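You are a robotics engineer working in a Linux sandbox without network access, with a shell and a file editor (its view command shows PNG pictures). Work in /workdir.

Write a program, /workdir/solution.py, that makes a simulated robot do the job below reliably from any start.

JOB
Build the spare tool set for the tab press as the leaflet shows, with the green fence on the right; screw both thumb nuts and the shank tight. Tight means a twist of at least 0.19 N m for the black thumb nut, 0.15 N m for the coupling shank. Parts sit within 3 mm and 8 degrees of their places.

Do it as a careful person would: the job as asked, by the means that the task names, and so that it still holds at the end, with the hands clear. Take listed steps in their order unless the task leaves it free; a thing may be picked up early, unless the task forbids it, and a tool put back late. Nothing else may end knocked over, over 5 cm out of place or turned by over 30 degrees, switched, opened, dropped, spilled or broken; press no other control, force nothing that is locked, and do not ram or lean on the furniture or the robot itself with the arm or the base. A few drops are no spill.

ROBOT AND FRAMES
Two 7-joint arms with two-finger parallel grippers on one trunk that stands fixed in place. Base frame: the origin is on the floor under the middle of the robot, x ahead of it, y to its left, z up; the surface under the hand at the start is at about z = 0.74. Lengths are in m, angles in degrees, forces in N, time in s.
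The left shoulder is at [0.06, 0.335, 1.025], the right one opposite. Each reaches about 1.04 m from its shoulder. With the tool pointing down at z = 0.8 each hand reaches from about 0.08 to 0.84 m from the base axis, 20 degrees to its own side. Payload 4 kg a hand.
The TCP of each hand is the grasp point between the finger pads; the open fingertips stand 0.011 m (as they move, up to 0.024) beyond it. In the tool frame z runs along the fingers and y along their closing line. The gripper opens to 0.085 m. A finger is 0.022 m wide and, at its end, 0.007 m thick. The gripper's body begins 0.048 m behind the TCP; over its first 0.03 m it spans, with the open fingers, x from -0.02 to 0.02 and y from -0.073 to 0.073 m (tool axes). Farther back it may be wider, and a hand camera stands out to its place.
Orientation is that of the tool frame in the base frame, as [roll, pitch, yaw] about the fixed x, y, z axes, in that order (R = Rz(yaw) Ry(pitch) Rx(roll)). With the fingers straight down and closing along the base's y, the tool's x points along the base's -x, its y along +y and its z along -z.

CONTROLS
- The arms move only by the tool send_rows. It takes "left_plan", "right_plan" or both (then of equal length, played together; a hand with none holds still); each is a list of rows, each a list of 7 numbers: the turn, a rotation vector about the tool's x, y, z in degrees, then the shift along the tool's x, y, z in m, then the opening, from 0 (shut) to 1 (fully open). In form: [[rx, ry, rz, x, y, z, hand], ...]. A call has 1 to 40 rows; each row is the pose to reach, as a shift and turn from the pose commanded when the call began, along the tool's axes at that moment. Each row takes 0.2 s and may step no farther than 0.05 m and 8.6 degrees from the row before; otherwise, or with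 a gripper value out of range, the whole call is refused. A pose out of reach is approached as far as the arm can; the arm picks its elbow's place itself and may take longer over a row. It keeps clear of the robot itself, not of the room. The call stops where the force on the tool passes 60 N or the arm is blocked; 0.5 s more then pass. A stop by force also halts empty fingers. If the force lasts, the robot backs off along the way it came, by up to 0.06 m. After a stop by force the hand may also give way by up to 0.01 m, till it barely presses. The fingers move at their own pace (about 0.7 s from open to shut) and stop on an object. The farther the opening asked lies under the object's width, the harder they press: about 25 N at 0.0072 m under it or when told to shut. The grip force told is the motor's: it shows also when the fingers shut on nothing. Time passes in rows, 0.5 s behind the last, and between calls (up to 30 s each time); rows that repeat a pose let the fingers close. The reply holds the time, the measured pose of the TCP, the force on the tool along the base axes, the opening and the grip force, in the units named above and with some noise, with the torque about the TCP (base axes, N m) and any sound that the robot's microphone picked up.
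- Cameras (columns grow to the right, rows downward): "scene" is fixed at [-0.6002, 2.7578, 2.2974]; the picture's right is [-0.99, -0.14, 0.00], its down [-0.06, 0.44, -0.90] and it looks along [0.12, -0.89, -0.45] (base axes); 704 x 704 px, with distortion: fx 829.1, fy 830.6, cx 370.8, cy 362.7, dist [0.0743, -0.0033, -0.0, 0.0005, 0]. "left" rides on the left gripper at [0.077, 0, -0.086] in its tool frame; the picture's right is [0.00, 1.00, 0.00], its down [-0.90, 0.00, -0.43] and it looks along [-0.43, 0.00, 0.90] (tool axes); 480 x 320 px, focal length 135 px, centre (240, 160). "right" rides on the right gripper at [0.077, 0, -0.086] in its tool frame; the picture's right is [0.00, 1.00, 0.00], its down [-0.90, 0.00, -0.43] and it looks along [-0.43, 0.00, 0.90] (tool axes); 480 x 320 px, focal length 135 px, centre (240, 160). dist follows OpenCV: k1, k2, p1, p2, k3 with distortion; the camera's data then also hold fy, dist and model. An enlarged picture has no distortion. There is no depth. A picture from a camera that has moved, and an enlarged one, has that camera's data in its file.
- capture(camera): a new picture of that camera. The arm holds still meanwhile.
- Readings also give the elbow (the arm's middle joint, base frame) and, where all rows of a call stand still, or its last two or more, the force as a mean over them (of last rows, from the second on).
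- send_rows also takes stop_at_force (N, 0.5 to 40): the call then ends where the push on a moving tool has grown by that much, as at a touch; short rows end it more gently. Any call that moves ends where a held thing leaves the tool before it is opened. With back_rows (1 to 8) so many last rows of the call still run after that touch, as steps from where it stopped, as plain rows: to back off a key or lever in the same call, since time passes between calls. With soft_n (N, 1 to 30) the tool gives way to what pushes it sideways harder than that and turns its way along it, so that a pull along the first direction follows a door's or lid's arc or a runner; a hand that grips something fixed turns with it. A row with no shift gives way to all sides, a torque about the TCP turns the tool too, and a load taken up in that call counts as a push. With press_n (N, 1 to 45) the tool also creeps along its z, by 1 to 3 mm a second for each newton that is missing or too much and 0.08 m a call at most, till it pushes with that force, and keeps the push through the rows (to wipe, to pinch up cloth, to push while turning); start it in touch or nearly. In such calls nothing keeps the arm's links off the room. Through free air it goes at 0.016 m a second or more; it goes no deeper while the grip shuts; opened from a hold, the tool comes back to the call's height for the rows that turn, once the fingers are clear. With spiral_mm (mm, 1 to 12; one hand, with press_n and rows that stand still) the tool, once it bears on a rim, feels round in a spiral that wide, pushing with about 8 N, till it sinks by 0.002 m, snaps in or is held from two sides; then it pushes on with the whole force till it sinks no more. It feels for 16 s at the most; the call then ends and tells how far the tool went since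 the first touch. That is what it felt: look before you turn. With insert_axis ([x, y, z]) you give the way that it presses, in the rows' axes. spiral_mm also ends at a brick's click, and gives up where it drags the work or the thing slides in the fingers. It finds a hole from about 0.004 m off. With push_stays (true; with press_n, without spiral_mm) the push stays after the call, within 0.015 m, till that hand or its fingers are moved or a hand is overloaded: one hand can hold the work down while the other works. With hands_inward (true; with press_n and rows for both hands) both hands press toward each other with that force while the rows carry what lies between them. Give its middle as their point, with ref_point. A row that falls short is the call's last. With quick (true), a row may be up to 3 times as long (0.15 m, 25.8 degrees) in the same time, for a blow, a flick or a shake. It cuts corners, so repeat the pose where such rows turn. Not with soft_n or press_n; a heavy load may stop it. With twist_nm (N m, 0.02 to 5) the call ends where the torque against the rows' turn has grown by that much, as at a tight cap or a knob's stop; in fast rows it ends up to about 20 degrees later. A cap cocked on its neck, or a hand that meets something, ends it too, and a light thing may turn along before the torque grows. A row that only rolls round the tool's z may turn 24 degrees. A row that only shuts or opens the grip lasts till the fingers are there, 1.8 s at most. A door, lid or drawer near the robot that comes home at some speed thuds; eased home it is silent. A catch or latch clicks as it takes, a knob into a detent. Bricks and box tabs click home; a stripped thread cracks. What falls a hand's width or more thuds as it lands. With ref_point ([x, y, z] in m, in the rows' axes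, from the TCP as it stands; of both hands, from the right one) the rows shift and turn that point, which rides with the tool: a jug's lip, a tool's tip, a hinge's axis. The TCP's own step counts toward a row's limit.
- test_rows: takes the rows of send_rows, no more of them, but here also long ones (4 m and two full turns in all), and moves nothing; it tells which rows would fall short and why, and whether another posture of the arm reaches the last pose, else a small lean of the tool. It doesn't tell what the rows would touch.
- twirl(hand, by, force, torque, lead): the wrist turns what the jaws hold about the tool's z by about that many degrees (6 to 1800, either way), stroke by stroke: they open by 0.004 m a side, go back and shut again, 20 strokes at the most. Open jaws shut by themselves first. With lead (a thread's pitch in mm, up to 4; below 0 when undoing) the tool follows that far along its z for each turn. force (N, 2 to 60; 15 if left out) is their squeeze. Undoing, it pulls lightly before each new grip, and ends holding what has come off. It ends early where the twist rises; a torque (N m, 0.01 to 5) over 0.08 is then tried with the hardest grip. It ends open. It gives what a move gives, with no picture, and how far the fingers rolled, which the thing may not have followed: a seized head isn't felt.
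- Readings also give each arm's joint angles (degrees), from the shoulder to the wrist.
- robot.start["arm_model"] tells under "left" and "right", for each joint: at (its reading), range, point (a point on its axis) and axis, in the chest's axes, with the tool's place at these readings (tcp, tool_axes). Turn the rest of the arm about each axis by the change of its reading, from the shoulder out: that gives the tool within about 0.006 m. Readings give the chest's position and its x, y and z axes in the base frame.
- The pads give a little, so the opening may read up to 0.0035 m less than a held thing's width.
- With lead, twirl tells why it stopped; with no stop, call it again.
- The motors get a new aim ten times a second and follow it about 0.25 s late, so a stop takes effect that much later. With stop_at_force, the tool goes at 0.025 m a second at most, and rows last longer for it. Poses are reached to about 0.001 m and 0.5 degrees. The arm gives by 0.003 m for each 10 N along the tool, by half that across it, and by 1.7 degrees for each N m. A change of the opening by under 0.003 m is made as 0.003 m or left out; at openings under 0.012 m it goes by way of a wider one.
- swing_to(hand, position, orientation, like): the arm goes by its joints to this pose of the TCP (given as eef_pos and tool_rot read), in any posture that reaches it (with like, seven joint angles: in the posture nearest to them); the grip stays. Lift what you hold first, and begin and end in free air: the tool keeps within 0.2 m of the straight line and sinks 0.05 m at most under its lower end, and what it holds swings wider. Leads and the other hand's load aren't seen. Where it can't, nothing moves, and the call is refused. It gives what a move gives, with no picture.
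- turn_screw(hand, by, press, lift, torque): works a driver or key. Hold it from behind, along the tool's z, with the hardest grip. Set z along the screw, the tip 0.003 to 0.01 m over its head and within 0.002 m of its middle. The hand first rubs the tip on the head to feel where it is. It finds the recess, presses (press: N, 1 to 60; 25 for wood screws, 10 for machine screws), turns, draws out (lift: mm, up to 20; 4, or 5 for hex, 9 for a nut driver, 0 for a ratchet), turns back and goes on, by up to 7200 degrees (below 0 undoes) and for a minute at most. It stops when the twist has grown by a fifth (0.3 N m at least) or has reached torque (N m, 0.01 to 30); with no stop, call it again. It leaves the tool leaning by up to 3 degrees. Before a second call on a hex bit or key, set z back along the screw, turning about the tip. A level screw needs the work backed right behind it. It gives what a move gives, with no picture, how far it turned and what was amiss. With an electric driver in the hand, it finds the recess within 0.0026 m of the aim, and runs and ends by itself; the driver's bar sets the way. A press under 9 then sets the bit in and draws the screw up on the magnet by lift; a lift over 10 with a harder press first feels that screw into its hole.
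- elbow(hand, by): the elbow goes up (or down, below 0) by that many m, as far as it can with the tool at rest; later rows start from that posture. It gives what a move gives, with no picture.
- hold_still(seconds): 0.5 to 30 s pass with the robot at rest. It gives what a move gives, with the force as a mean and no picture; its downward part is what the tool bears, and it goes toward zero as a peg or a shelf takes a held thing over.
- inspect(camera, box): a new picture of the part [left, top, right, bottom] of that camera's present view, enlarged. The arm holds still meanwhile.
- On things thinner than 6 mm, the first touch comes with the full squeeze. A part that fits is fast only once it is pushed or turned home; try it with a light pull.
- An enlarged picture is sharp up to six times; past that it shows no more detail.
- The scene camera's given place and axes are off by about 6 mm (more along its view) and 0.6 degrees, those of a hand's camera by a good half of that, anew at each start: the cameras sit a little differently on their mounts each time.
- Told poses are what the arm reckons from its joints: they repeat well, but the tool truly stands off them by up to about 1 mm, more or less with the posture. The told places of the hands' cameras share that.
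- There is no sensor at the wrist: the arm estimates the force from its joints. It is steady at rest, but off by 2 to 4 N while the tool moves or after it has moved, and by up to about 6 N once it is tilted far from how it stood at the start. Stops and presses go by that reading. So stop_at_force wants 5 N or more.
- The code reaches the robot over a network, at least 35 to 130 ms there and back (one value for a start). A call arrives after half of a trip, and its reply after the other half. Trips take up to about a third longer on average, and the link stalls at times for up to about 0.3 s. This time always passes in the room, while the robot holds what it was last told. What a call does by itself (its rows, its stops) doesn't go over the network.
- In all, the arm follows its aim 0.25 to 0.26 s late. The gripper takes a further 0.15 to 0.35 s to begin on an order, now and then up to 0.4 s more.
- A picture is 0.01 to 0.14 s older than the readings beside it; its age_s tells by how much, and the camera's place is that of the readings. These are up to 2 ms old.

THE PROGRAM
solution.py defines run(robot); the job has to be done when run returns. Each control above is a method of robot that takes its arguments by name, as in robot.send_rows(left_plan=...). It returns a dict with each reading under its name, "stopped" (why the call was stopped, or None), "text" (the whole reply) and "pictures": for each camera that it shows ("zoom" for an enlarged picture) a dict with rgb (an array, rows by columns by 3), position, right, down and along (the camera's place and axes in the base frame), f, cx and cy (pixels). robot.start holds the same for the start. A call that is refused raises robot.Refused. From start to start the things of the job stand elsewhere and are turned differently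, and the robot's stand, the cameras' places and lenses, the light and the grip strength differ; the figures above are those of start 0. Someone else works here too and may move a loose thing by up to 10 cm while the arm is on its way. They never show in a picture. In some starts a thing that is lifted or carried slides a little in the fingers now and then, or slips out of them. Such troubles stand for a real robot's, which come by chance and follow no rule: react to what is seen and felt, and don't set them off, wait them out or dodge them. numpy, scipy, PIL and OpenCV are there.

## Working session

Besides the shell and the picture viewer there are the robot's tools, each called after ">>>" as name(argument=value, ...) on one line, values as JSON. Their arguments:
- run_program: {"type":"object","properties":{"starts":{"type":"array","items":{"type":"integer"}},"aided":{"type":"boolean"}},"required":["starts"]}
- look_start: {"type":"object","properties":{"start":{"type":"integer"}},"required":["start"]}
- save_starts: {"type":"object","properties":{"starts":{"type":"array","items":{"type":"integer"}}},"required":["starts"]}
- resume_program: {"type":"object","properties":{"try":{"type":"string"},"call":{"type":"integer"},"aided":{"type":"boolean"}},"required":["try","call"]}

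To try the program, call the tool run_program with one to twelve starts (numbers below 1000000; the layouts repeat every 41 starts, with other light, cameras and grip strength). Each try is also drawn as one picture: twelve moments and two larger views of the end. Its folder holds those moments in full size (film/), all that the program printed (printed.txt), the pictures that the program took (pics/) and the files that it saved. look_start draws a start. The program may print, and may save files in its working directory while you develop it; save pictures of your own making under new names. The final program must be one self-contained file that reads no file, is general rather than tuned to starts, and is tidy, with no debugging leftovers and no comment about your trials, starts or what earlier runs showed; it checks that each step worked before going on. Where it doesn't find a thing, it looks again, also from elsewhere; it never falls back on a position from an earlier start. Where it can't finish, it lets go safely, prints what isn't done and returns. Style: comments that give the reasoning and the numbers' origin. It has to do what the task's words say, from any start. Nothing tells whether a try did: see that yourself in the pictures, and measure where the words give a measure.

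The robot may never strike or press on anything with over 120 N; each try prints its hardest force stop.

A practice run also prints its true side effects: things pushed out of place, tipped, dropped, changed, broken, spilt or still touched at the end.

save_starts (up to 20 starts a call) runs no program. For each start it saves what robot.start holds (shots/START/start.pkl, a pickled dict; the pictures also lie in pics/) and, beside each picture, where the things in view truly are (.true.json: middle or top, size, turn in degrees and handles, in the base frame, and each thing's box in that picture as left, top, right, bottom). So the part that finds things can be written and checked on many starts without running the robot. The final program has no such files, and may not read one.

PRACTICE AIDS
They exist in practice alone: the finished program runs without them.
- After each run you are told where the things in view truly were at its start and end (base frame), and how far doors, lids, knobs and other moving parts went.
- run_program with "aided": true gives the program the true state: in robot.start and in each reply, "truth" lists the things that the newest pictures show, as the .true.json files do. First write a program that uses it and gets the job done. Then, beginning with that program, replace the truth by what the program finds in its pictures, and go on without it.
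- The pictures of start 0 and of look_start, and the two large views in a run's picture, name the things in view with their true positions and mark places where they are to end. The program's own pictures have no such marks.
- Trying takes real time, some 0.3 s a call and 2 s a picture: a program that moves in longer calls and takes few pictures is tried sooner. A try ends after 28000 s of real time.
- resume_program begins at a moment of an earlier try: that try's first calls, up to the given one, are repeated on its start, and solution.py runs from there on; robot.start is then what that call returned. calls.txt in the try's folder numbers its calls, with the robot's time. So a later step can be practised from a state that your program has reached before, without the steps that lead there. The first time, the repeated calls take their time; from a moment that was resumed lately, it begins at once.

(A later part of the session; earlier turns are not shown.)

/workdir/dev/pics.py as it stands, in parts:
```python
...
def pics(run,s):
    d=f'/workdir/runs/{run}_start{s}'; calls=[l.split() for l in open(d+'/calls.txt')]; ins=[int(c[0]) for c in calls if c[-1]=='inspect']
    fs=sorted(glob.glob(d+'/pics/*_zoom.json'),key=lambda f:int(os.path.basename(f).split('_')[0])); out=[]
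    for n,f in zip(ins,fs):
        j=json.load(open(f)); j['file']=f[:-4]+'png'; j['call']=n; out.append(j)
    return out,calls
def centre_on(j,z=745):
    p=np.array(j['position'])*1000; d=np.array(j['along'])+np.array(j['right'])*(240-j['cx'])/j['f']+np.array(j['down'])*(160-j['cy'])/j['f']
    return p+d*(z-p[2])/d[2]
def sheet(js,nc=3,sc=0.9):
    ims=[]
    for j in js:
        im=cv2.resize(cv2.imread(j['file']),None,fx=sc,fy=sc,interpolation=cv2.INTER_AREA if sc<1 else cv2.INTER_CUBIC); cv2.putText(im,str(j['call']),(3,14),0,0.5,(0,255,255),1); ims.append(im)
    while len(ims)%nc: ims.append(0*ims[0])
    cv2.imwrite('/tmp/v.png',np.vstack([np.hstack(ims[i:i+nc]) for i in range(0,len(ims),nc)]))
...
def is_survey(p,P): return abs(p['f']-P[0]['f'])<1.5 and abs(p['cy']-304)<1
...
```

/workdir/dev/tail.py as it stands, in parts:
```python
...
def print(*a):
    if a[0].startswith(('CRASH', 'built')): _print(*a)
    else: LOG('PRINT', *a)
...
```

>>> run_program(starts=[161,147,124,125,126,129,134,136,137,130,141,142])

```text
start 161: the program ran to its end; ended at 2455 s after 923 calls; force stops 1, the hardest at 64 N; side effects: none; picture: runs/028_start161/film.png
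truly, at the start (base frame, m): tool base middle [0.589, 0.006, 0.782], turned -88.0 degrees; anvil insulator middle [0.783, -0.255, 0.75], turned 18.0 degrees; bakelite bed middle [0.709, -0.012, 0.745], turned -83.0 degrees; steel anvil middle [0.486, 0.076, 0.748], turned -62.0 degrees; riser bar middle [0.406, 0.255, 0.745], turned -121.0 degrees; end stop middle [0.478, -0.026, 0.744], turned -101.0 degrees; slotted clamp middle [0.577, -0.149, 0.743], turned 79.0 degrees; setting sleeve middle [0.512, 0.18, 0.762], turned -173.0 degrees; steel anvil middle [0.679, -0.144, 0.748], turned 160.0 degrees; riser bar middle [0.428, 0.198, 0.745], turned -73.0 degrees; side fence middle [0.622, 0.236, 0.744], turned 29.0 degrees; slotted clamp middle [0.879, 0.274, 0.743], turned -148.0 degrees; setting sleeve middle [0.483, -0.084, 0.762], turned -86.0 degrees; ram plate middle [0.794, 0.042, 0.765], turned -87.0 degrees; smoked guard middle [0.754, 0.207, 0.769], turned -97.0 degrees; black thumb nut middle [0.781, -0.126, 0.747], turned 156.0 degrees
truly, at the end (base frame, m): tool base middle [0.589, 0.006, 0.782], turned -88.0 degrees; anvil insulator middle [0.626, 0.007, 0.766], turned -88.0 degrees; bakelite bed middle [0.575, 0.005, 0.772], turned 92.0 degrees; steel anvil middle [0.627, -0.014, 0.769], turned 92.0 degrees; riser bar middle [0.578, -0.053, 0.761], turned -88.0 degrees; end stop middle [0.573, 0.063, 0.781], turned -88.0 degrees; slotted clamp middle [0.574, 0.063, 0.788], turned 92.0 degrees; setting sleeve middle [0.624, 0.071, 0.778], turned -67.0 degrees; steel anvil middle [0.625, 0.027, 0.769], turned -88.0 degrees; riser bar middle [0.574, 0.064, 0.761], turned -88.0 degrees; side fence middle [0.578, -0.054, 0.781], turned 92.0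 degrees; slotted clamp middle [0.578, -0.053, 0.788], turned 93.0 degrees; setting sleeve middle [0.628, -0.057, 0.778], turned -180.0 degrees; ram plate middle [0.62, 0.007, 0.805], turned -88.0 degrees; smoked guard middle [0.606, 0.007, 0.818], turned 92.0 degrees; black thumb nut middle [0.562, -0.053, 0.799], turned 119.0 degrees
slotted clamp: the fingers met something on their way to the slotted clamp
slotted clamp: the fingers met something on their way to the slotted clamp
slotted clamp: the fingers met something on their way to the slotted clamp
slotted clamp: the left arm fell short of its goal
slotted clamp: the left arm was stopped in row 8 (left hand): the force on the tool passed its limit at 64 N (the readings are from after the stop); the commanded pose is now the measured one
The tool set is built, and the nuts and the shank are tight.

start 147: the program ran to its end; ended at 1866 s after 692 calls; force stops 0; side effects: none; picture: runs/028_start147/film.png
truly, at the start (base frame, m): tool base middle [0.612, 0.099, 0.782], turned 30.0 degrees; anvil insulator middle [0.839, -0.14, 0.75], turned -179.0 degrees; bakelite bed middle [0.76, 0.105, 0.745], turned -90.0 degrees; steel anvil middle [0.514, -0.176, 0.748], turned 165.0 degrees; riser bar middle [0.454, 0.396, 0.745], turned -93.0 degrees; end stop middle [0.548, 0.385, 0.744], turned -151.0 degrees; slotted clamp middle [0.613, 0.329, 0.743], turned -164.0 degrees; setting sleeve middle [0.733, -0.152, 0.762], turned 52.0 degrees; steel anvil middle [0.515, -0.038, 0.748], turned 64.0 degrees; riser bar middle [0.648, 0.238, 0.745], turned 156.0 degrees; side fence middle [0.721, 0.327, 0.744], turned -85.0 degrees; slotted clamp middle [0.735, 0.272, 0.743], turned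 -72.0 degrees; setting sleeve middle [0.446, -0.038, 0.762], turned 22.0 degrees; ram plate middle [0.821, 0.102, 0.761], turned -99.0 degrees; smoked guard middle [0.843, 0.254, 0.769], turned -68.0 degrees; black thumb nut middle [0.771, -0.048, 0.747], turned -103.0 degrees
truly, at the end (base frame, m): tool base middle [0.612, 0.099, 0.782], turned 30.0 degrees; anvil insulator middle [0.595, 0.13, 0.766], turned -150.0 degrees; bakelite bed middle [0.619, 0.087, 0.772], turned -150.0 degrees; steel anvil middle [0.612, 0.141, 0.769], turned -150.0 degrees; riser bar middle [0.669, 0.116, 0.761], turned -150.0 degrees; end stop middle [0.57, 0.058, 0.781], turned -150.0 degrees; slotted clamp middle [0.57, 0.058, 0.788], turned -150.0 degrees; setting sleeve middle [0.65, 0.163, 0.778], turned -52.0 degrees; steel anvil middle [0.577, 0.12, 0.769], turned -150.0 degrees; riser bar middle [0.569, 0.058, 0.761], turned -150.0 degrees; side fence middle [0.669, 0.115, 0.781], turned -150.0 degrees; slotted clamp middle [0.669, 0.115, 0.788], turned -150.0 degrees; setting sleeve middle [0.539, 0.098, 0.778], turned -52.0 degrees; ram plate middle [0.597, 0.126, 0.805], turned 30.0 degrees; smoked guard middle [0.604, 0.114, 0.818], turned -150.0 degrees; black thumb nut middle [0.677, 0.102, 0.799], turned -106.0 degrees
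anvil: the left arm was stopped in row 5 (left hand): the held thing left the tool; the commanded pose is now the measured one
anvil: the left arm was stopped in row 5 (left hand): the held thing left the tool; the commanded pose is now the measured one
The tool set is built, and the nuts and the shank are tight.

start 124: the program ran to its end; ended at 1555 s after 559 calls; force stops 0; side effects: none; picture: runs/028_start124/film.png
truly, at the start (base frame, m): tool base middle [0.585, -0.045, 0.782], turned -90.0 degrees; anvil insulator middle [0.78, -0.289, 0.75], turned -73.0 degrees; bakelite bed middle [0.71, -0.045, 0.745], turned -90.0 degrees; steel anvil middle [0.607, -0.289, 0.748], turned -107.0 degrees; riser bar middle [0.433, -0.024, 0.745], turned -119.0 degrees; end stop middle [0.404, 0.053, 0.744], turned -113.0 degrees; slotted clamp middle [0.706, 0.101, 0.743], turned -13.0 degrees; setting sleeve middle [0.631, 0.155, 0.762], turned 117.0 degrees; steel anvil middle [0.404, -0.11, 0.748], turned -122.0 degrees; riser bar middle [0.551, 0.218, 0.745], turned 30.0 degrees; side fence middle [0.621, 0.214, 0.744], turned 100.0 degrees; slotted clamp middle [0.554, 0.113, 0.743], turned 2.0 degrees; setting sleeve middle [0.648, -0.16, 0.762], turned 19.0 degrees; ram plate middle [0.769, -0.099, 0.765], turned -135.0 degrees; smoked guard middle [0.777, 0.151, 0.769], turned -87.0 degrees; black thumb nut middle [0.641, -0.239, 0.747], turned -179.0 degrees
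truly, at the end (base frame, m): tool base middle [0.585, -0.045, 0.782], turned -90.0 degrees; anvil insulator middle [0.621, -0.045, 0.766], turned -91.0 degrees; bakelite bed middle [0.571, -0.045, 0.772], turned -90.0 degrees; steel anvil middle [0.621, -0.024, 0.769], turned -90.0 degrees; riser bar middle [0.572, 0.013, 0.761], turned -90.0 degrees; end stop middle [0.572, 0.013, 0.781], turned -90.0 degrees; slotted clamp middle [0.572, -0.103, 0.788], turned 90.0 degrees; setting sleeve middle [0.621, -0.109, 0.778], turned 142.0 degrees; steel anvil middle [0.621, -0.065, 0.769], turned -90.0 degrees; riser bar middle [0.572, -0.103, 0.761], turned 90.0 degrees; side fence middle [0.572, -0.103, 0.781], turned 90.0 degrees; slotted clamp middle [0.572, 0.013, 0.788], turned 90.0 degrees; setting sleeve middle [0.621, 0.02, 0.778], turned -55.0 degrees; ram plate middle [0.616, -0.045, 0.805], turned -90.0 degrees; smoked guard middle [0.602, -0.045, 0.818], turned -90.0 degrees; black thumb nut middle [0.555, 0.013, 0.799], turned 64.0 degrees
The tool set is built, and the nuts and the shank are tight.

start 125: the program ran to its end; ended at 1438 s after 529 calls; force stops 0; side effects: none; picture: runs/028_start125/film.png
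truly, at the start (base frame, m): tool base middle [0.38, 0.094, 0.782], turned 99.0 degrees; anvil insulator middle [0.382, -0.242, 0.75], turned 57.0 degrees; bakelite bed middle [0.719, -0.04, 0.745], turned -85.0 degrees; steel anvil middle [0.67, -0.25, 0.748], turned -69.0 degrees; riser bar middle [0.624, -0.01, 0.745], turned 157.0 degrees; end stop middle [0.512, 0.153, 0.744], turned -79.0 degrees; slotted clamp middle [0.671, 0.244, 0.743], turned 156.0 degrees; setting sleeve middle [0.549, -0.007, 0.762], turned -85.0 degrees; steel anvil middle [0.397, -0.093, 0.748], turned -66.0 degrees; riser bar middle [0.591, 0.072, 0.745], turned -121.0 degrees; side fence middle [0.711, 0.151, 0.744], turned -100.0 degrees; slotted clamp middle [0.631, -0.148, 0.743], turned -45.0 degrees; setting sleeve middle [0.506, 0.056, 0.762], turned -28.0 degrees; ram plate middle [0.802, 0.005, 0.765], turned -90.0 degrees; smoked guard middle [0.787, 0.203, 0.769], turned -97.0 degrees; black thumb nut middle [0.535, -0.274, 0.747], turned 19.0 degrees
truly, at the end (base frame, m): tool base middle [0.38, 0.094, 0.782], turned 99.0 degrees; anvil insulator middle [0.344, 0.089, 0.766], turned 99.0 degrees; bakelite bed middle [0.394, 0.096, 0.772], turned 99.0 degrees; steel anvil middle [0.34, 0.109, 0.769], turned 99.0 degrees; riser bar middle [0.403, 0.039, 0.761], turned 99.0 degrees; end stop middle [0.402, 0.039, 0.781], turned -82.0 degrees; slotted clamp middle [0.402, 0.039, 0.788], turned -81.0 degrees; setting sleeve middle [0.354, 0.025, 0.778], turned -173.0 degrees; steel anvil middle [0.347, 0.069, 0.769], turned 99.0 degrees; riser bar middle [0.385, 0.154, 0.761], turned -82.0 degrees; side fence middle [0.385, 0.153, 0.781], turned -81.0 degrees;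 slotted clamp middle [0.386, 0.154, 0.788], turned -81.0 degrees; setting sleeve middle [0.334, 0.152, 0.778], turned 2.0 degrees; ram plate middle [0.349, 0.089, 0.805], turned 99.0 degrees; smoked guard middle [0.363, 0.091, 0.818], turned -82.0 degrees; black thumb nut middle [0.401, 0.156, 0.799], turned 77.0 degrees
The tool set is built, and the nuts and the shank are tight.

start 126: the program ran to its end; ended at 1630 s after 603 calls; force stops 0; side effects: none; picture: runs/028_start126/film.png
truly, at the start (base frame, m): tool base middle [0.525, 0.122, 0.782], turned -96.0 degrees; anvil insulator middle [0.356, 0.117, 0.75], turned 122.0 degrees; bakelite bed middle [0.662, 0.128, 0.745], turned -78.0 degrees; steel anvil middle [0.638, -0.146, 0.748], turned 53.0 degrees; riser bar middle [0.441, 0.245, 0.745], turned 90.0 degrees; end stop middle [0.639, 0.308, 0.744], turned -34.0 degrees; slotted clamp middle [0.693, -0.01, 0.744], turned 116.0 degrees; setting sleeve middle [0.416, 0.102, 0.762], turned -108.0 degrees; steel anvil middle [0.688, -0.195, 0.748], turned 79.0 degrees; riser bar middle [0.551, 0.272, 0.745], turned -130.0 degrees; side fence middle [0.491, 0.36, 0.744], turned -80.0 degrees; slotted clamp middle [0.767, 0.237, 0.743], turned -172.0 degrees; setting sleeve middle [0.631, -0.064, 0.762], turned 57.0 degrees; ram plate middle [0.686, -0.031, 0.764], turned 92.0 degrees; smoked guard middle [0.713, 0.279, 0.769], turned -95.0 degrees; black thumb nut middle [0.502, -0.071, 0.747], turned 137.0 degrees
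truly, at the end (base frame, m): tool base middle [0.525, 0.122, 0.782], turned -96.0 degrees; anvil insulator middle [0.561, 0.118, 0.766], turned 84.0 degrees; bakelite bed middle [0.511, 0.123, 0.772], turned 84.0 degrees; steel anvil middle [0.563, 0.139, 0.769], turned 84.0 degrees; riser bar middle [0.506, 0.065, 0.761], turned 84.0 degrees; end stop middle [0.518, 0.181, 0.781], turned -96.0 degrees; slotted clamp middle [0.505, 0.066, 0.788], turned 84.0 degrees; setting sleeve middle [0.567, 0.181, 0.778], turned 6.0 degrees; steel anvil middle [0.558, 0.098, 0.769], turned 84.0 degrees; riser bar middle [0.518, 0.181, 0.761], turned -96.0 degrees; side fence middle [0.505, 0.065, 0.781], turned -96.0 degrees; slotted clamp middle [0.518, 0.18, 0.788], turned -96.0 degrees; setting sleeve middle [0.554, 0.054, 0.778], turned -24.0 degrees; ram plate middle [0.556, 0.119, 0.805], turned -96.0 degrees; smoked guard middle [0.542, 0.121, 0.818], turned 84.0 degrees; black thumb nut middle [0.489, 0.067, 0.799], turned -1.0 degrees
anvil: the anvil isn't seen where it was
The tool set is built, and the nuts and the shank are tight.

start 129: the program ran to its end; ended at 1504 s after 553 calls; force stops 0; side effects: none; picture: runs/028_start129/film.png
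truly, at the start (base frame, m): tool base middle [0.569, 0.122, 0.782], turned -89.0 degrees; anvil insulator middle [0.802, -0.08, 0.75], turned 119.0 degrees; bakelite bed middle [0.394, -0.046, 0.745], turned 34.0 degrees; steel anvil middle [0.745, 0.114, 0.748], turned 42.0 degrees; riser bar middle [0.548, -0.063, 0.745], turned -2.0 degrees; end stop middle [0.591, 0.288, 0.744], turned -8.0 degrees; slotted clamp middle [0.599, -0.035, 0.743], turned 25.0 degrees; setting sleeve middle [0.676, 0.075, 0.762], turned -120.0 degrees; steel anvil middle [0.455, 0.085, 0.748], turned 166.0 degrees; riser bar middle [0.695, 0.275, 0.745], turned -126.0 degrees; side fence middle [0.449, 0.321, 0.744], turned 47.0 degrees; slotted clamp middle [0.778, 0.224, 0.743], turned 78.0 degrees; setting sleeve middle [0.668, 0.155, 0.762], turned -158.0 degrees; ram plate middle [0.805, 0.088, 0.765], turned -91.0 degrees; smoked guard middle [0.774, 0.337, 0.769], turned -72.0 degrees; black thumb nut middle [0.712, -0.068, 0.747], turned -136.0 degrees
truly, at the end (base frame, m): tool base middle [0.569, 0.122, 0.782], turned -89.0 degrees; anvil insulator middle [0.605, 0.122, 0.766], turned 91.0 degrees; bakelite bed middle [0.554, 0.121, 0.772], turned 91.0 degrees; steel anvil middle [0.606, 0.101, 0.769], turned -89.0 degrees; riser bar middle [0.557, 0.063, 0.761], turned 92.0 degrees; end stop middle [0.554, 0.179, 0.781], turned 91.0 degrees; slotted clamp middle [0.554, 0.179, 0.788], turned 91.0 degrees; setting sleeve middle [0.606, 0.058, 0.778], turned -52.0 degrees; steel anvil middle [0.605, 0.143, 0.769], turned 91.0 degrees; riser bar middle [0.554, 0.18, 0.761], turned -88.0 degrees; side fence middle [0.556, 0.063, 0.781], turned 91.0 degrees; slotted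 clamp middle [0.556, 0.064, 0.788], turned 92.0 degrees; setting sleeve middle [0.604, 0.187, 0.778], turned -37.0 degrees; ram plate middle [0.599, 0.123, 0.805], turned -89.0 degrees; smoked guard middle [0.585, 0.122, 0.818], turned -89.0 degrees; black thumb nut middle [0.537, 0.179, 0.799], turned -27.0 degrees
The tool set is built, and the nuts and the shank are tight.

start 134: the program ran to its end; ended at 1436 s after 510 calls; force stops 0; side effects: none; picture: runs/028_start134/film.png
truly, at the start (base frame, m): tool base middle [0.542, 0.124, 0.782], turned -89.0 degrees; anvil insulator middle [0.671, -0.17, 0.75], turned -9.0 degrees; bakelite bed middle [0.652, 0.09, 0.745], turned -93.0 degrees; steel anvil middle [0.385, 0.203, 0.748], turned -83.0 degrees; riser bar middle [0.705, 0.212, 0.745], turned 79.0 degrees; end stop middle [0.324, 0.193, 0.744], turned 35.0 degrees; slotted clamp middle [0.435, 0.175, 0.743], turned -178.0 degrees; setting sleeve middle [0.478, -0.177, 0.762], turned 151.0 degrees; steel anvil middle [0.401, 0.041, 0.748], turned 69.0 degrees; riser bar middle [0.423, 0.1, 0.745], turned -90.0 degrees; side fence middle [0.513, 0.354, 0.744], turned -25.0 degrees; slotted clamp middle [0.655, 0.303, 0.743], turned 86.0 degrees; setting sleeve middle [0.554, -0.032, 0.762], turned -38.0 degrees; ram plate middle [0.742, 0.086, 0.765], turned -98.0 degrees; smoked guard middle [0.741, 0.307, 0.769], turned -104.0 degrees; black thumb nut middle [0.698, -0.029, 0.747], turned 127.0 degrees
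truly, at the end (base frame, m): tool base middle [0.542, 0.124, 0.782], turned -89.0 degrees; anvil insulator middle [0.578, 0.124, 0.766], turned -89.0 degrees; bakelite bed middle [0.529, 0.123, 0.772], turned -89.0 degrees; steel anvil middle [0.579, 0.103, 0.769], turned -90.0 degrees; riser bar middle [0.527, 0.181, 0.761], turned 91.0 degrees; end stop middle [0.528, 0.181, 0.781], turned 91.0 degrees; slotted clamp middle [0.528, 0.181, 0.788], turned -89.0 degrees; setting sleeve middle [0.579, 0.06, 0.778], turned 77.0 degrees; steel anvil middle [0.578, 0.144, 0.769], turned 92.0 degrees; riser bar middle [0.529, 0.065, 0.761], turned -88.0 degrees; side fence middle [0.53, 0.065, 0.781], turned -89.0 degrees; slotted clamp middle [0.53, 0.065, 0.788], turned 91.0 degrees; setting sleeve middle [0.577, 0.188, 0.778], turned -52.0 degrees; ram plate middle [0.573, 0.125, 0.805], turned -89.0 degrees; smoked guard middle [0.559, 0.124, 0.818], turned 91.0 degrees; black thumb nut middle [0.513, 0.065, 0.799], turned 26.0 degrees
The tool set is built, and the nuts and the shank are tight.

start 136: the program ran to its end; ended at 1520 s after 546 calls; force stops 0; side effects: none; picture: runs/028_start136/film.png
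truly, at the start (base frame, m): tool base middle [0.54, 0.101, 0.782], turned -88.0 degrees; anvil insulator middle [0.616, -0.107, 0.75], turned 79.0 degrees; bakelite bed middle [0.666, 0.161, 0.745], turned -90.0 degrees; steel anvil middle [0.673, -0.006, 0.748], turned -146.0 degrees; riser bar middle [0.425, 0.156, 0.745], turned 112.0 degrees; end stop middle [0.418, 0.306, 0.744], turned 125.0 degrees; slotted clamp middle [0.592, 0.311, 0.743], turned 79.0 degrees; setting sleeve middle [0.673, -0.078, 0.762], turned -164.0 degrees; steel anvil middle [0.533, -0.093, 0.748], turned 151.0 degrees; riser bar middle [0.497, 0.286, 0.745], turned -155.0 degrees; side fence middle [0.637, 0.382, 0.744], turned -11.0 degrees; slotted clamp middle [0.43, 0.221, 0.743], turned -152.0 degrees; setting sleeve middle [0.326, -0.079, 0.762], turned -37.0 degrees; ram plate middle [0.708, 0.196, 0.759], turned 106.0 degrees; smoked guard middle [0.725, 0.37, 0.769], turned -98.0 degrees; black thumb nut middle [0.467, -0.046, 0.747], turned 119.0 degrees
truly, at the end (base frame, m): tool base middle [0.54, 0.101, 0.782], turned -88.0 degrees; anvil insulator middle [0.576, 0.102, 0.766], turned 92.0 degrees; bakelite bed middle [0.526, 0.1, 0.772], turned -88.0 degrees; steel anvil middle [0.576, 0.122, 0.769], turned 92.0 degrees; riser bar middle [0.525, 0.158, 0.761], turned 92.0 degrees; end stop middle [0.524, 0.158, 0.781], turned 92.0 degrees; slotted clamp middle [0.524, 0.158, 0.788], turned 92.0 degrees; setting sleeve middle [0.578, 0.037, 0.778], turned -171.0 degrees; steel anvil middle [0.577, 0.081, 0.769], turned 92.0 degrees; riser bar middle [0.529, 0.042, 0.761], turned -87.0 degrees; side fence middle [0.528, 0.042, 0.781], turned 92.0 degrees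; slotted clamp middle [0.529, 0.042, 0.788], turned -88.0 degrees; setting sleeve middle [0.574, 0.166, 0.778], turned -50.0 degrees; ram plate middle [0.571, 0.102, 0.805], turned -88.0 degrees; smoked guard middle [0.557, 0.101, 0.818], turned -88.0 degrees; black thumb nut middle [0.508, 0.158, 0.799], turned -15.0 degrees
The tool set is built, and the nuts and the shank are tight.

start 137: the program ran to its end; ended at 1640 s after 601 calls; force stops 0; side effects: none; picture: runs/028_start137/film.png
truly, at the start (base frame, m): tool base middle [0.546, 0.113, 0.782], turned 169.0 degrees; anvil insulator middle [0.631, -0.034, 0.75], turned 63.0 degrees; bakelite bed middle [0.71, 0.105, 0.745], turned -90.0 degrees; steel anvil middle [0.479, -0.156, 0.748], turned 128.0 degrees; riser bar middle [0.439, 0.356, 0.745], turned -155.0 degrees; end stop middle [0.698, 0.253, 0.744], turned 156.0 degrees; slotted clamp middle [0.409, 0.213, 0.743], turned 101.0 degrees; setting sleeve middle [0.804, -0.078, 0.762], turned -48.0 degrees; steel anvil middle [0.71, -0.116, 0.748], turned 91.0 degrees; riser bar middle [0.633, 0.237, 0.745], turned 4.0 degrees; side fence middle [0.54, 0.257, 0.744], turned -19.0 degrees; slotted clamp middle [0.683, 0.361, 0.743], turned -74.0 degrees; setting sleeve middle [0.482, 0.008, 0.762], turned -18.0 degrees; ram plate middle [0.774, 0.086, 0.761], turned -92.0 degrees; smoked guard middle [0.792, 0.301, 0.769], turned -68.0 degrees; black thumb nut middle [0.717, -0.027, 0.747], turned 15.0 degrees
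truly, at the end (base frame, m): tool base middle [0.546, 0.113, 0.782], turned 169.0 degrees; anvil insulator middle [0.54, 0.077, 0.766], turned 169.0 degrees; bakelite bed middle [0.548, 0.126, 0.772], turned -11.0 degrees; steel anvil middle [0.559, 0.073, 0.769], turned 169.0 degrees; riser bar middle [0.493, 0.138, 0.761], turned -12.0 degrees; end stop middle [0.606, 0.115, 0.781], turned -12.0 degrees; slotted clamp middle [0.492, 0.137, 0.788], turned -12.0 degrees; setting sleeve middle [0.477, 0.09, 0.778], turned 131.0 degrees; steel anvil middle [0.518, 0.081, 0.769], turned -11.0 degrees; riser bar middle [0.607, 0.115, 0.761], turned 169.0 degrees; side fence middle [0.493, 0.137, 0.781], turned 168.0 degrees; slotted clamp middle [0.606, 0.114, 0.788], turned 168.0 degrees; setting sleeve middle [0.603, 0.065, 0.778], turned 25.0 degrees; ram plate middle [0.54, 0.082, 0.805], turned 168.0 degrees; smoked guard middle [0.543, 0.096, 0.818], turned -11.0 degrees; black thumb nut middle [0.495, 0.154, 0.799], turned -6.0 degrees
anvil: the fingers shut on 0 mm, not on the anvil
bed: the left arm was stopped in row 2 (left hand): the held thing left the tool; the commanded pose is now the measured one
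The tool set is built, and the nuts and the shank are tight.

start 130: the program ran to its end; ended at 1457 s after 525 calls; force stops 0; side effects: none; picture: runs/028_start130/film.png
truly, at the start (base frame, m): tool base middle [0.497, 0.113, 0.782], turned 33.0 degrees; anvil insulator middle [0.659, -0.073, 0.75], turned -146.0 degrees; bakelite bed middle [0.684, 0.092, 0.745], turned -113.0 degrees; steel anvil middle [0.453, -0.115, 0.748], turned -42.0 degrees; riser bar middle [0.616, 0.389, 0.745], turned 85.0 degrees; end stop middle [0.541, 0.271, 0.744], turned 37.0 degrees; slotted clamp middle [0.736, 0.24, 0.743], turned -84.0 degrees; setting sleeve middle [0.637, -0.189, 0.762], turned 21.0 degrees; steel anvil middle [0.543, -0.036, 0.748], turned 165.0 degrees; riser bar middle [0.403, 0.355, 0.745], turned 75.0 degrees; side fence middle [0.65, 0.295, 0.744], turned 73.0 degrees; slotted clamp middle [0.423, 0.268, 0.743], turned 15.0 degrees; setting sleeve middle [0.398, -0.021, 0.762], turned 20.0 degrees; ram plate middle [0.797, 0.121, 0.765], turned -88.0 degrees; smoked guard middle [0.725, 0.343, 0.769], turned -83.0 degrees; black thumb nut middle [0.8, 0.24, 0.747], turned -26.0 degrees
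truly, at the end (base frame, m): tool base middle [0.497, 0.113, 0.782], turned 33.0 degrees; anvil insulator middle [0.478, 0.144, 0.766], turned -147.0 degrees; bakelite bed middle [0.506, 0.101, 0.772], turned 33.0 degrees; steel anvil middle [0.495, 0.154, 0.769], turned 33.0 degrees; riser bar middle [0.554, 0.132, 0.761], turned 33.0 degrees; end stop middle [0.457, 0.069, 0.781], turned 33.0 degrees; slotted clamp middle [0.554, 0.132, 0.788], turned -147.0 degrees; setting sleeve middle [0.532, 0.177, 0.778], turned 129.0 degrees; steel anvil middle [0.461, 0.132, 0.769], turned -147.0 degrees; riser bar middle [0.457, 0.069, 0.761], turned 33.0 degrees; side fence middle [0.554, 0.132, 0.781], turned 33.0 degrees; slotted clamp middle [0.456, 0.069, 0.788], turned 33.0 degrees; setting sleeve middle [0.424, 0.108, 0.778], turned -51.0 degrees; ram plate middle [0.481, 0.138, 0.805], turned 33.0 degrees; smoked guard middle [0.488, 0.126, 0.818], turned 33.0 degrees; black thumb nut middle [0.465, 0.056, 0.799], turned -36.0 degrees
The tool set is built, and the nuts and the shank are tight.

start 141: the program ran to its end; ended at 1761 s after 660 calls; force stops 0; side effects: none; picture: runs/028_start141/film.png
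truly, at the start (base frame, m): tool base middle [0.584, 0.16, 0.782], turned 97.0 degrees; anvil insulator middle [0.443, -0.02, 0.75], turned -90.0 degrees; bakelite bed middle [0.71, 0.105, 0.745], turned -90.0 degrees; steel anvil middle [0.626, -0.018, 0.748], turned 82.0 degrees; riser bar middle [0.628, 0.286, 0.745], turned -78.0 degrees; end stop middle [0.419, 0.108, 0.744], turned -49.0 degrees; slotted clamp middle [0.42, 0.331, 0.743], turned -115.0 degrees; setting sleeve middle [0.72, -0.081, 0.762], turned 29.0 degrees; steel anvil middle [0.671, -0.147, 0.748], turned -148.0 degrees; riser bar middle [0.492, 0.28, 0.745], turned -92.0 degrees; side fence middle [0.578, 0.371, 0.744], turned -67.0 degrees; slotted clamp middle [0.697, 0.226, 0.743], turned -147.0 degrees; setting sleeve middle [0.582, -0.095, 0.762], turned -74.0 degrees; ram plate middle [0.789, 0.143, 0.765], turned -83.0 degrees; smoked guard middle [0.779, 0.342, 0.769], turned -98.0 degrees; black thumb nut middle [0.799, -0.143, 0.747], turned 110.0 degrees
truly, at the end (base frame, m): tool base middle [0.584, 0.16, 0.782], turned 97.0 degrees; anvil insulator middle [0.548, 0.155, 0.766], turned -83.0 degrees; bakelite bed middle [0.598, 0.161, 0.772], turned -83.0 degrees; steel anvil middle [0.55, 0.135, 0.769], turned 97.0 degrees; riser bar middle [0.591, 0.219, 0.761], turned 97.0 degrees; end stop middle [0.605, 0.105, 0.781], turned 98.0 degrees; slotted clamp middle [0.591, 0.22, 0.788], turned -84.0 degrees; setting sleeve middle [0.541, 0.219, 0.778], turned 141.0 degrees; steel anvil middle [0.545, 0.174, 0.769], turned -83.0 degrees; riser bar middle [0.606, 0.104, 0.761], turned -83.0 degrees; side fence middle [0.59, 0.219, 0.781], turned -82.0 degrees; slotted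 clamp middle [0.605, 0.104, 0.788], turned -83.0 degrees; setting sleeve middle [0.557, 0.092, 0.778], turned -45.0 degrees; ram plate middle [0.553, 0.156, 0.805], turned 97.0 degrees; smoked guard middle [0.567, 0.158, 0.818], turned 98.0 degrees; black thumb nut middle [0.606, 0.222, 0.799], turned 168.0 degrees
riser bar: the riser bar isn't seen where it was
riser bar: the fingers shut on 0 mm, not on the riser bar
The tool set is built, and the nuts and the shank are tight.

start 142: the program ran to its end; ended at 1787 s after 675 calls; force stops 0; side effects: none; picture: runs/028_start142/film.png
truly, at the start (base frame, m): tool base middle [0.593, 0.163, 0.782], turned -89.0 degrees; anvil insulator middle [0.666, 0.001, 0.75], turned -1.0 degrees; bakelite bed middle [0.705, 0.173, 0.745], turned -90.0 degrees; steel anvil middle [0.518, -0.1, 0.748], turned 74.0 degrees; riser bar middle [0.569, 0.3, 0.745], turned -107.0 degrees; end stop middle [0.489, 0.449, 0.744], turned -69.0 degrees; slotted clamp middle [0.775, 0.006, 0.743], turned 140.0 degrees; setting sleeve middle [0.493, 0.092, 0.762], turned -178.0 degrees; steel anvil middle [0.733, -0.074, 0.748], turned -108.0 degrees; riser bar middle [0.47, 0.245, 0.745], turned -85.0 degrees; side fence middle [0.499, 0.366, 0.744], turned 82.0 degrees; slotted clamp middle [0.634, 0.308, 0.743], turned 13.0 degrees; setting sleeve middle [0.592, -0.121, 0.762], turned 177.0 degrees; ram plate middle [0.765, 0.199, 0.764], turned -68.0 degrees; smoked guard middle [0.735, 0.349, 0.769], turned -61.0 degrees; black thumb nut middle [0.576, -0.038, 0.747], turned -177.0 degrees
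truly, at the end (base frame, m): tool base middle [0.593, 0.163, 0.782], turned -89.0 degrees; anvil insulator middle [0.63, 0.164, 0.766], turned 91.0 degrees; bakelite bed middle [0.58, 0.163, 0.772], turned 91.0 degrees; steel anvil middle [0.629, 0.185, 0.769], turned -89.0 degrees; riser bar middle [0.578, 0.22, 0.761], turned -89.0 degrees; end stop middle [0.578, 0.221, 0.781], turned -89.0 degrees; slotted clamp middle [0.581, 0.106, 0.788], turned 91.0 degrees; setting sleeve middle [0.628, 0.229, 0.778], turned -57.0 degrees; steel anvil middle [0.63, 0.143, 0.769], turned 91.0 degrees; riser bar middle [0.581, 0.105, 0.761], turned -89.0 degrees; side fence middle [0.581, 0.105, 0.781], turned 91.0 degrees; slotted clamp middle [0.578, 0.222, 0.788], turned 91.0 degrees; setting sleeve middle [0.631, 0.1, 0.778], turned 147.0 degrees; ram plate middle [0.624, 0.164, 0.805], turned -89.0 degrees; smoked guard middle [0.61, 0.164, 0.818], turned -89.0 degrees; black thumb nut middle [0.565, 0.105, 0.799], turned 50.0 degrees
shank: the right arm was stopped in row 15 (right hand): the held thing left the tool; the commanded pose is now the measured one
shank: no way is found to take the shank
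The tool set is built, and the nuts and the shank are tight.
```

```bash
cd /workdir; ls runs/028_start161 runs/028_start161/film; cd dev; OMP_NUM_THREADS=1 python3 -c "
from pics import *
js=[]
for s in [161,147,124,125,126,129,134,136,137,130,141,142]:
    P,calls=pics('028',s); j=dict(P[-2]); j['call']=s; js.append(j)
sheet(js,3,1.0)
"
```

```text
runs/028_start161:
calls.txt
film
film.png
pics
printed.txt
solution.py

runs/028_start161/film:
00_0s.png
01_54s.png
02_100s.png
03_209s.png
04_343s.png
05_478s.png
06_836s.png
07_1104s.png
08_1387s.png
09_1726s.png
10_2059s.png
11_2455s.png
```

View /tmp/v.png

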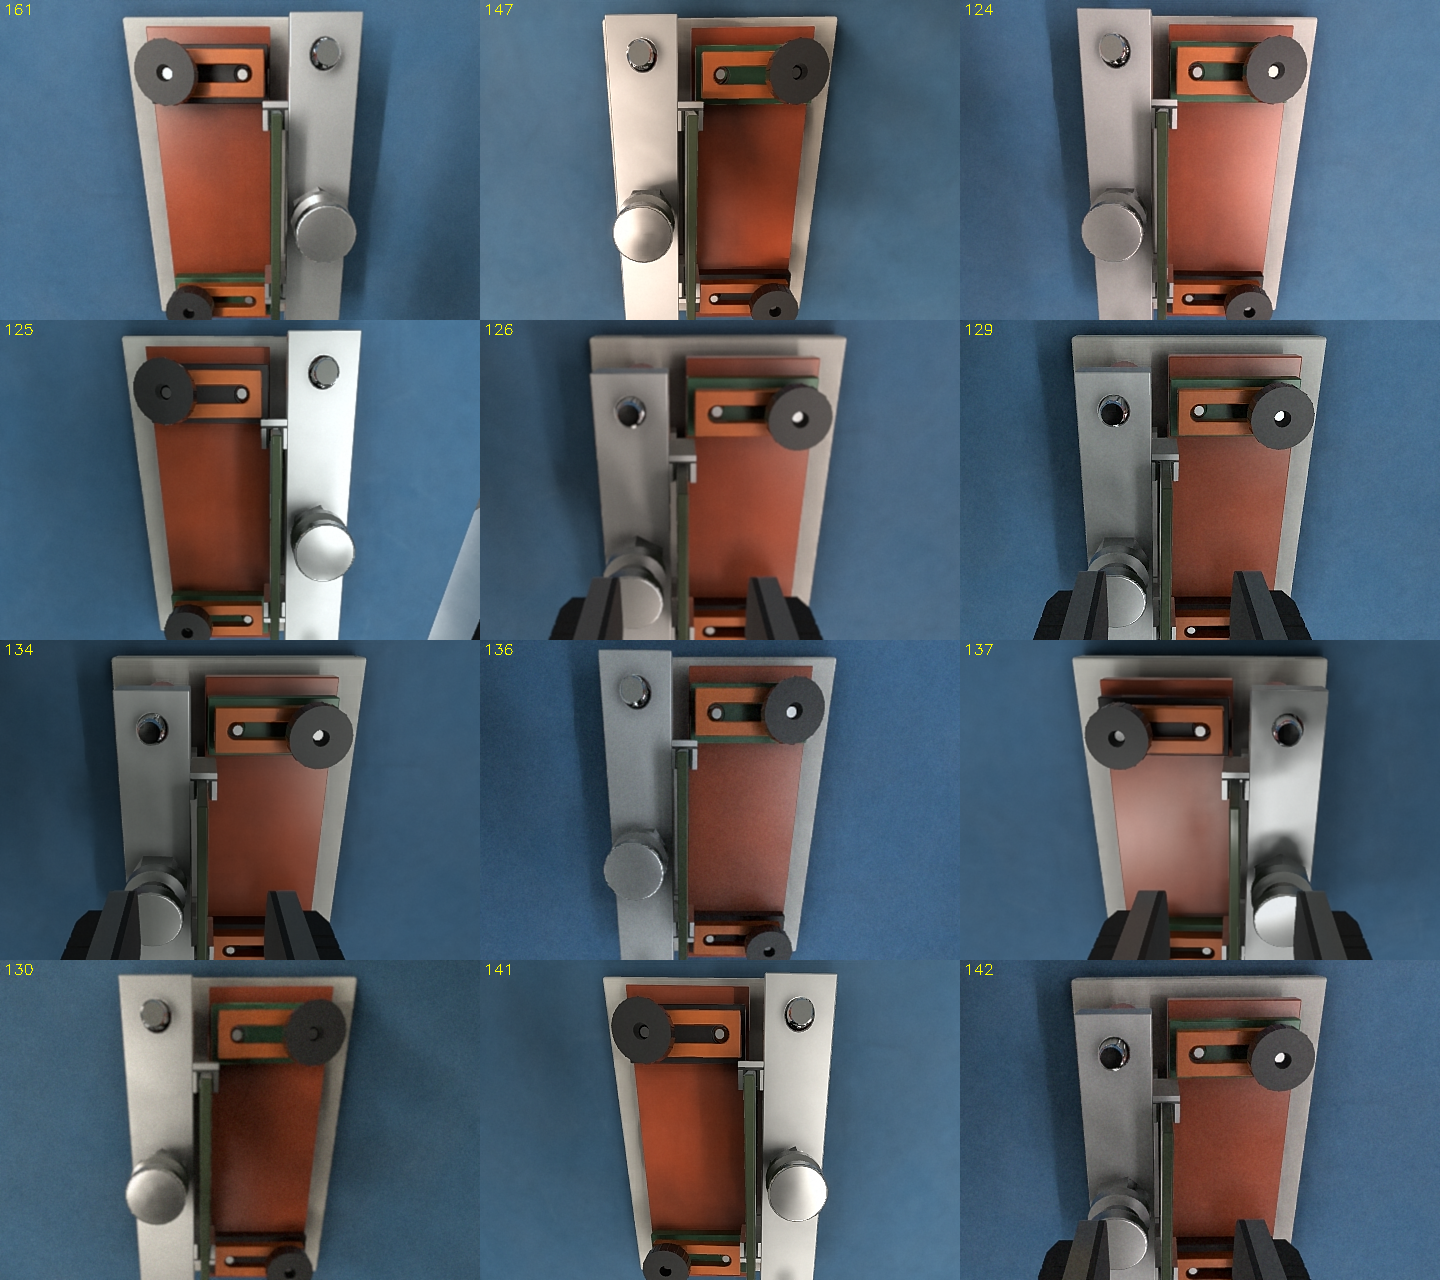

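```bash
cd /workdir/dev; head -5 ../runs/028_start161/calls.txt; OMP_NUM_THREADS=1 python3 -c "
from pics import *
P,calls=pics('028',161)
for p in P:
    if 230<p['call']<700 and not is_survey(p,P): print(p['call'], (np.array(p['position'])*1000).round().astype(int).tolist(), np.round(p['along'],2).tolist(), centre_on(p).round().astype(int).tolist()[:2], end=' | ')
" | fold -w 220 | head -60; cat ../runs/028_start161/printed.txt
```

```text
1 1.2 s send_rows
2 8.4 s swing_to
3 9.2 s send_rows
4 16.3 s swing_to
5 19.1 s send_rows
234 [656, -50, 949] [-0.43, -0.02, -0.9] [592, 23] | 235 [656, -50, 949] [-0.43, -0.02, -0.9] [558, -49] | 239 [650, -164, 975] [-0.42, 0.09, -0.9] [578, -152] | 242 [651, -165, 882] [-0.42, 0.09, -0.9] [577, -152] | 248
 [650, 66, 924] [-0.43, -0.02, -0.9] [598, -10] | 249 [650, 66, 925] [-0.43, -0.02, -0.9] [528, 57] | 255 [650, 65, 958] [-0.43, -0.01, -0.9] [597, -8] | 256 [650, 65, 958] [-0.43, -0.01, -0.9] [554, 59] | 260 [749, 157,
 975] [0.05, 0.43, -0.9] [762, 218] | 263 [748, 157, 918] [0.05, 0.43, -0.9] [763, 221] | 269 [475, -22, 912] [-0.21, 0.37, -0.9] [442, 52] | 313 [584, 9, 1018] [-0.37, 0.23, -0.9] [610, -1] | 315 [567, -70, 977] [0.16, 
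0.4, -0.9] [598, -16] | 317 [460, -12, 960] [0.64, -0.04, -0.77] [579, 20] | 319 [650, 20, 990] [-0.38, 0.11, -0.92] [603, -5] | 321 [603, -41, 994] [-0.25, 0.21, -0.94] [587, -6] | 323 [573, 95, 977] [-0.02, -0.43, -0.9
] [583, 15] | 325 [845, 250, 1001] [0.28, 0.18, -0.94] [876, 276] | 328 [844, 251, 900] [0.28, 0.18, -0.94] [877, 276] | 371 [585, 9, 1016] [-0.37, 0.23, -0.9] [610, -1] | 373 [568, -69, 970] [0.16, 0.4, -0.9] [598, -16]
 | 375 [460, -12, 959] [0.64, -0.04, -0.77] [578, 21] | 377 [650, 19, 991] [-0.37, 0.11, -0.92] [603, -4] | 379 [603, -41, 993] [-0.26, 0.22, -0.94] [588, -6] | 381 [573, 95, 970] [-0.01, -0.43, -0.9] [583, 16] | 384 [75
4, 194, 894] [0.8, 0.5, -0.34] [882, 271] | 387 [754, 194, 793] [0.8, 0.5, -0.34] [884, 271] | 430 [587, 10, 1015] [-0.37, 0.23, -0.9] [611, -1] | 432 [568, -69, 970] [0.16, 0.4, -0.9] [598, -16] | 434 [459, -12, 959] [0
.64, -0.04, -0.77] [578, 20] | 436 [650, 20, 990] [-0.37, 0.1, -0.92] [603, -4] | 438 [602, -41, 993] [-0.25, 0.22, -0.94] [587, -6] | 440 [573, 95, 970] [-0.01, -0.43, -0.9] [584, 16] | 442 [846, 252, 1002] [0.28, 0.18,
 -0.94] [876, 276] | 445 [846, 250, 900] [0.28, 0.18, -0.94] [878, 276] | 488 [586, 10, 1016] [-0.37, 0.23, -0.9] [610, -1] | 490 [568, -70, 971] [0.16, 0.4, -0.9] [598, -17] | 492 [459, -12, 959] [0.64, -0.04, -0.76] [5
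78, 20] | 494 [650, 19, 991] [-0.37, 0.11, -0.92] [603, -4] | 496 [603, -42, 993] [-0.26, 0.22, -0.94] [588, -6] | 498 [572, 94, 970] [-0.01, -0.43, -0.9] [583, 16] | 500 [894, 221, 990] [0.16, 0.34, -0.93] [879, 281] | 
503 [893, 222, 894] [0.16, 0.34, -0.93] [878, 282] | 548 [587, 9, 1017] [-0.37, 0.23, -0.9] [610, -1] | 550 [568, -70, 976] [0.16, 0.4, -0.9] [598, -16] | 552 [460, -11, 958] [0.64, -0.04, -0.76] [578, 21] | 554 [650, 19
, 986] [-0.38, 0.11, -0.92] [604, -4] | 556 [603, -41, 991] [-0.25, 0.21, -0.94] [588, -6] | 558 [573, 95, 977] [-0.01, -0.43, -0.9] [583, 15] | 560 [766, 333, 953] [0.36, -0.55, -0.76] [823, 237] | 563 [767, 333, 860] [
0.36, -0.55, -0.76] [823, 238] | 573 [539, -52, 860] [-0.56, 0.32, -0.76] [425, 20] | 617 [586, 10, 1016] [-0.37, 0.22, -0.9] [610, 0] | 619 [567, -69, 974] [0.16, 0.4, -0.9] [598, -16] | 621 [460, -12, 960] [0.65, -0.04
, -0.76] [578, 20] | 623 [649, 19, 991] [-0.37, 0.11, -0.92] [603, -4] | 625 [603, -42, 994] [-0.25, 0.22, -0.94] [587, -6] | 627 [573, 95, 976] [-0.01, -0.43, -0.9] [583, 15] | 629 [511, -53, 977] [-0.32, 0.3, -0.9] [45
2, 4] | 632 [511, -52, 883] [-0.33, 0.3, -0.9] [451, 7] | 638 [655, -50, 927] [-0.43, -0.02, -0.9] [593, 25] | 639 [655, -50, 927] [-0.43, -0.02, -0.9] [524, -46] | 645 [655, -50, 958] [-0.43, -0.02, -0.9] [593, 23] | 64
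6 [655, -50, 958] [-0.43, -0.02, -0.9] [554, -49] | 650 [580, -188, 976] [-0.21, -0.37, -0.9] [543, -256] | 653 [580, -189, 884] [-0.21, -0.38, -0.9] [543, -256] | 659 [624, 27, 927] [-0.38, 0.2, -0.9] [612, -4] | 660 [6
24, 27, 927] [-0.38, 0.2, -0.9] [511, 83] | 666 [598, -4, 966] [-0.23, 0.36, -0.9] [592, -22] | 667 [598, -4, 966] [-0.23, 0.36, -0.9] [541, 81] | 675 [597, -4, 967] [-0.23, 0.37, -0.9] [592, -23] | 676 [597, -4, 967] [-
0.23, 0.37, -0.9] [541, 81] | 684 [598, -3, 967] [-0.23, 0.36, -0.9] [592, -22] | 685 [598, -3, 967] [-0.23, 0.36, -0.9] [541, 80] | 694 [598, -4, 968] [-0.23, 0.36, -0.9] [592, -23] | 695 [598, -4, 968] [-0.23, 0.36, -0
.9] [541, 80] | 697 [785, -206, 976] [-0.01, 0.44, -0.9] [780, -127] | slotted clamp: the fingers met something on their way to the slotted clamp
slotted clamp: the fingers met something on their way to the slotted clamp
slotted clamp: the fingers met something on their way to the slotted clamp
slotted clamp: the left arm fell short of its goal
slotted clamp: the left arm was stopped in row 8 (left hand): the force on the tool passed its limit at 64 N (the readings are from after the stop); the commanded pose is now the measured one
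The tool set is built, and the nuts and the shank are tight.
```

View /workdir/runs/028_start161/film.png

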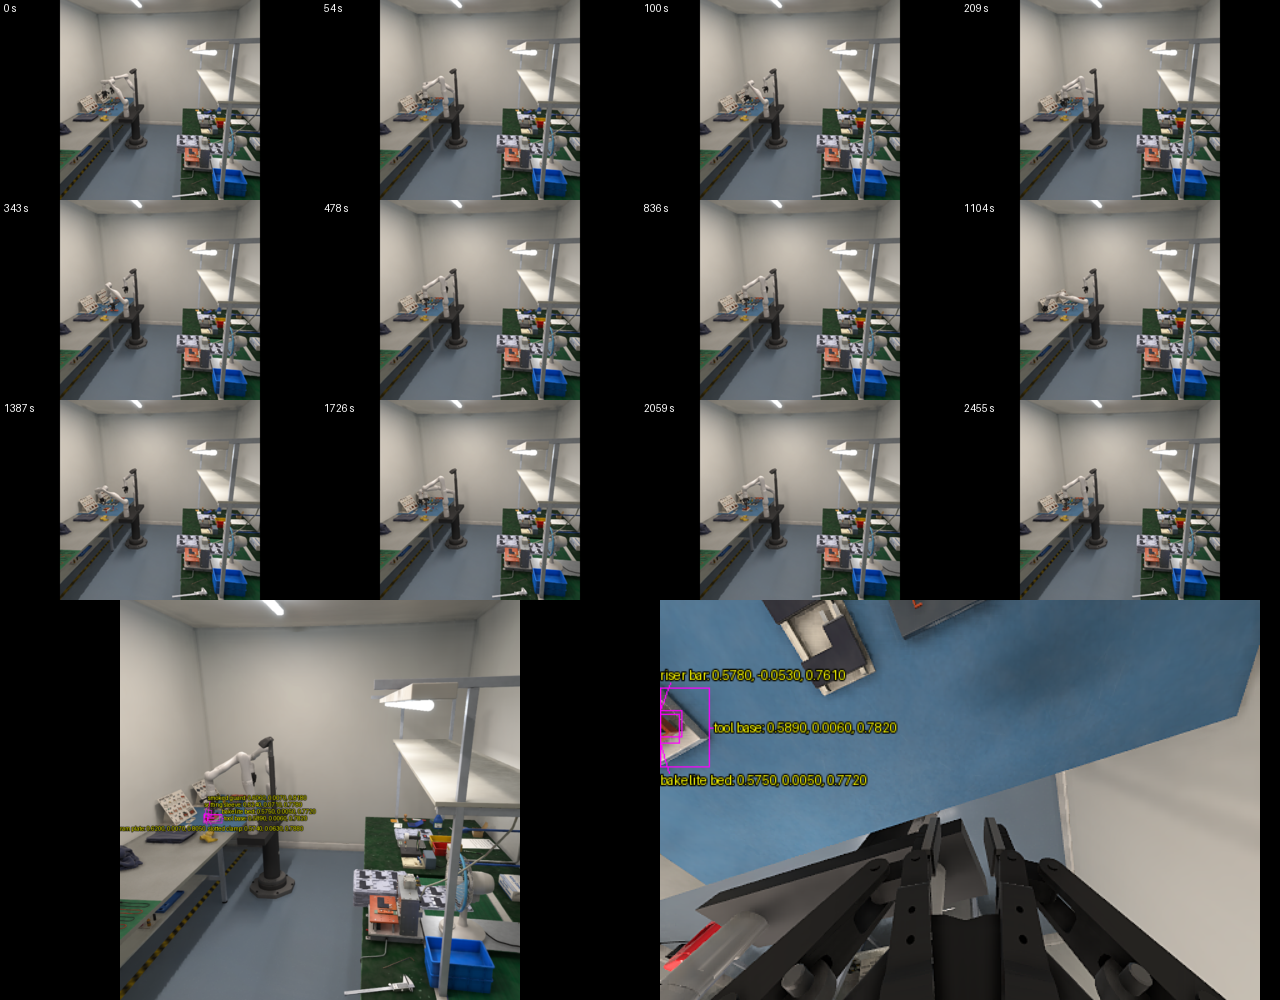

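```bash
cd /workdir/dev; sed -n '500,512p;560,584p' ../runs/028_start161/calls.txt | tr '\n' ';'; OMP_NUM_THREADS=1 python3 -c "
from pics import *
P,calls=pics('028',161)
js=[p for p in P if p['call'] in (263,269,325,328,384,387,445,503,560,563,573,629)]
sheet(js,3,0.9)
"
```

```text
500 1098.4 s inspect;501 1099.6 s send_rows;502 1104.2 s send_rows;503 1104.2 s inspect;504 1105.4 s send_rows;505 1107.3 s send_rows;506 1111.3 s send_rows;507 1112.0 s send_rows;508 1113.8 s send_rows;509 1116.1 s send_rows;510 1119.8 s swing_to;511 1122.4 s send_rows;512 1122.4 s inspect;560 1248.4 s inspect;561 1249.6 s send_rows;562 1253.9 s send_rows;563 1254.0 s inspect;564 1255.2 s send_rows;565 1257.1 s send_rows;566 1258.8 s send_rows;567 1260.4 s send_rows;568 1266.7 s send_rows;569 1270.5 s send_rows;570 1272.8 s send_rows;571 1276.5 s send_rows;572 1278.8 s send_rows;573 1278.8 s inspect;574 1280.1 s send_rows;575 1282.7 s send_rows;576 1284.2 s send_rows;577 1285.8 s send_rows;578 1288.1 s send_rows;579 1292.2 s swing_to;580 1295.1 s send_rows;581 1295.2 s inspect;582 1297.5 s send_rows;583 1297.5 s inspect;584 1299.9 s send_rows;
```

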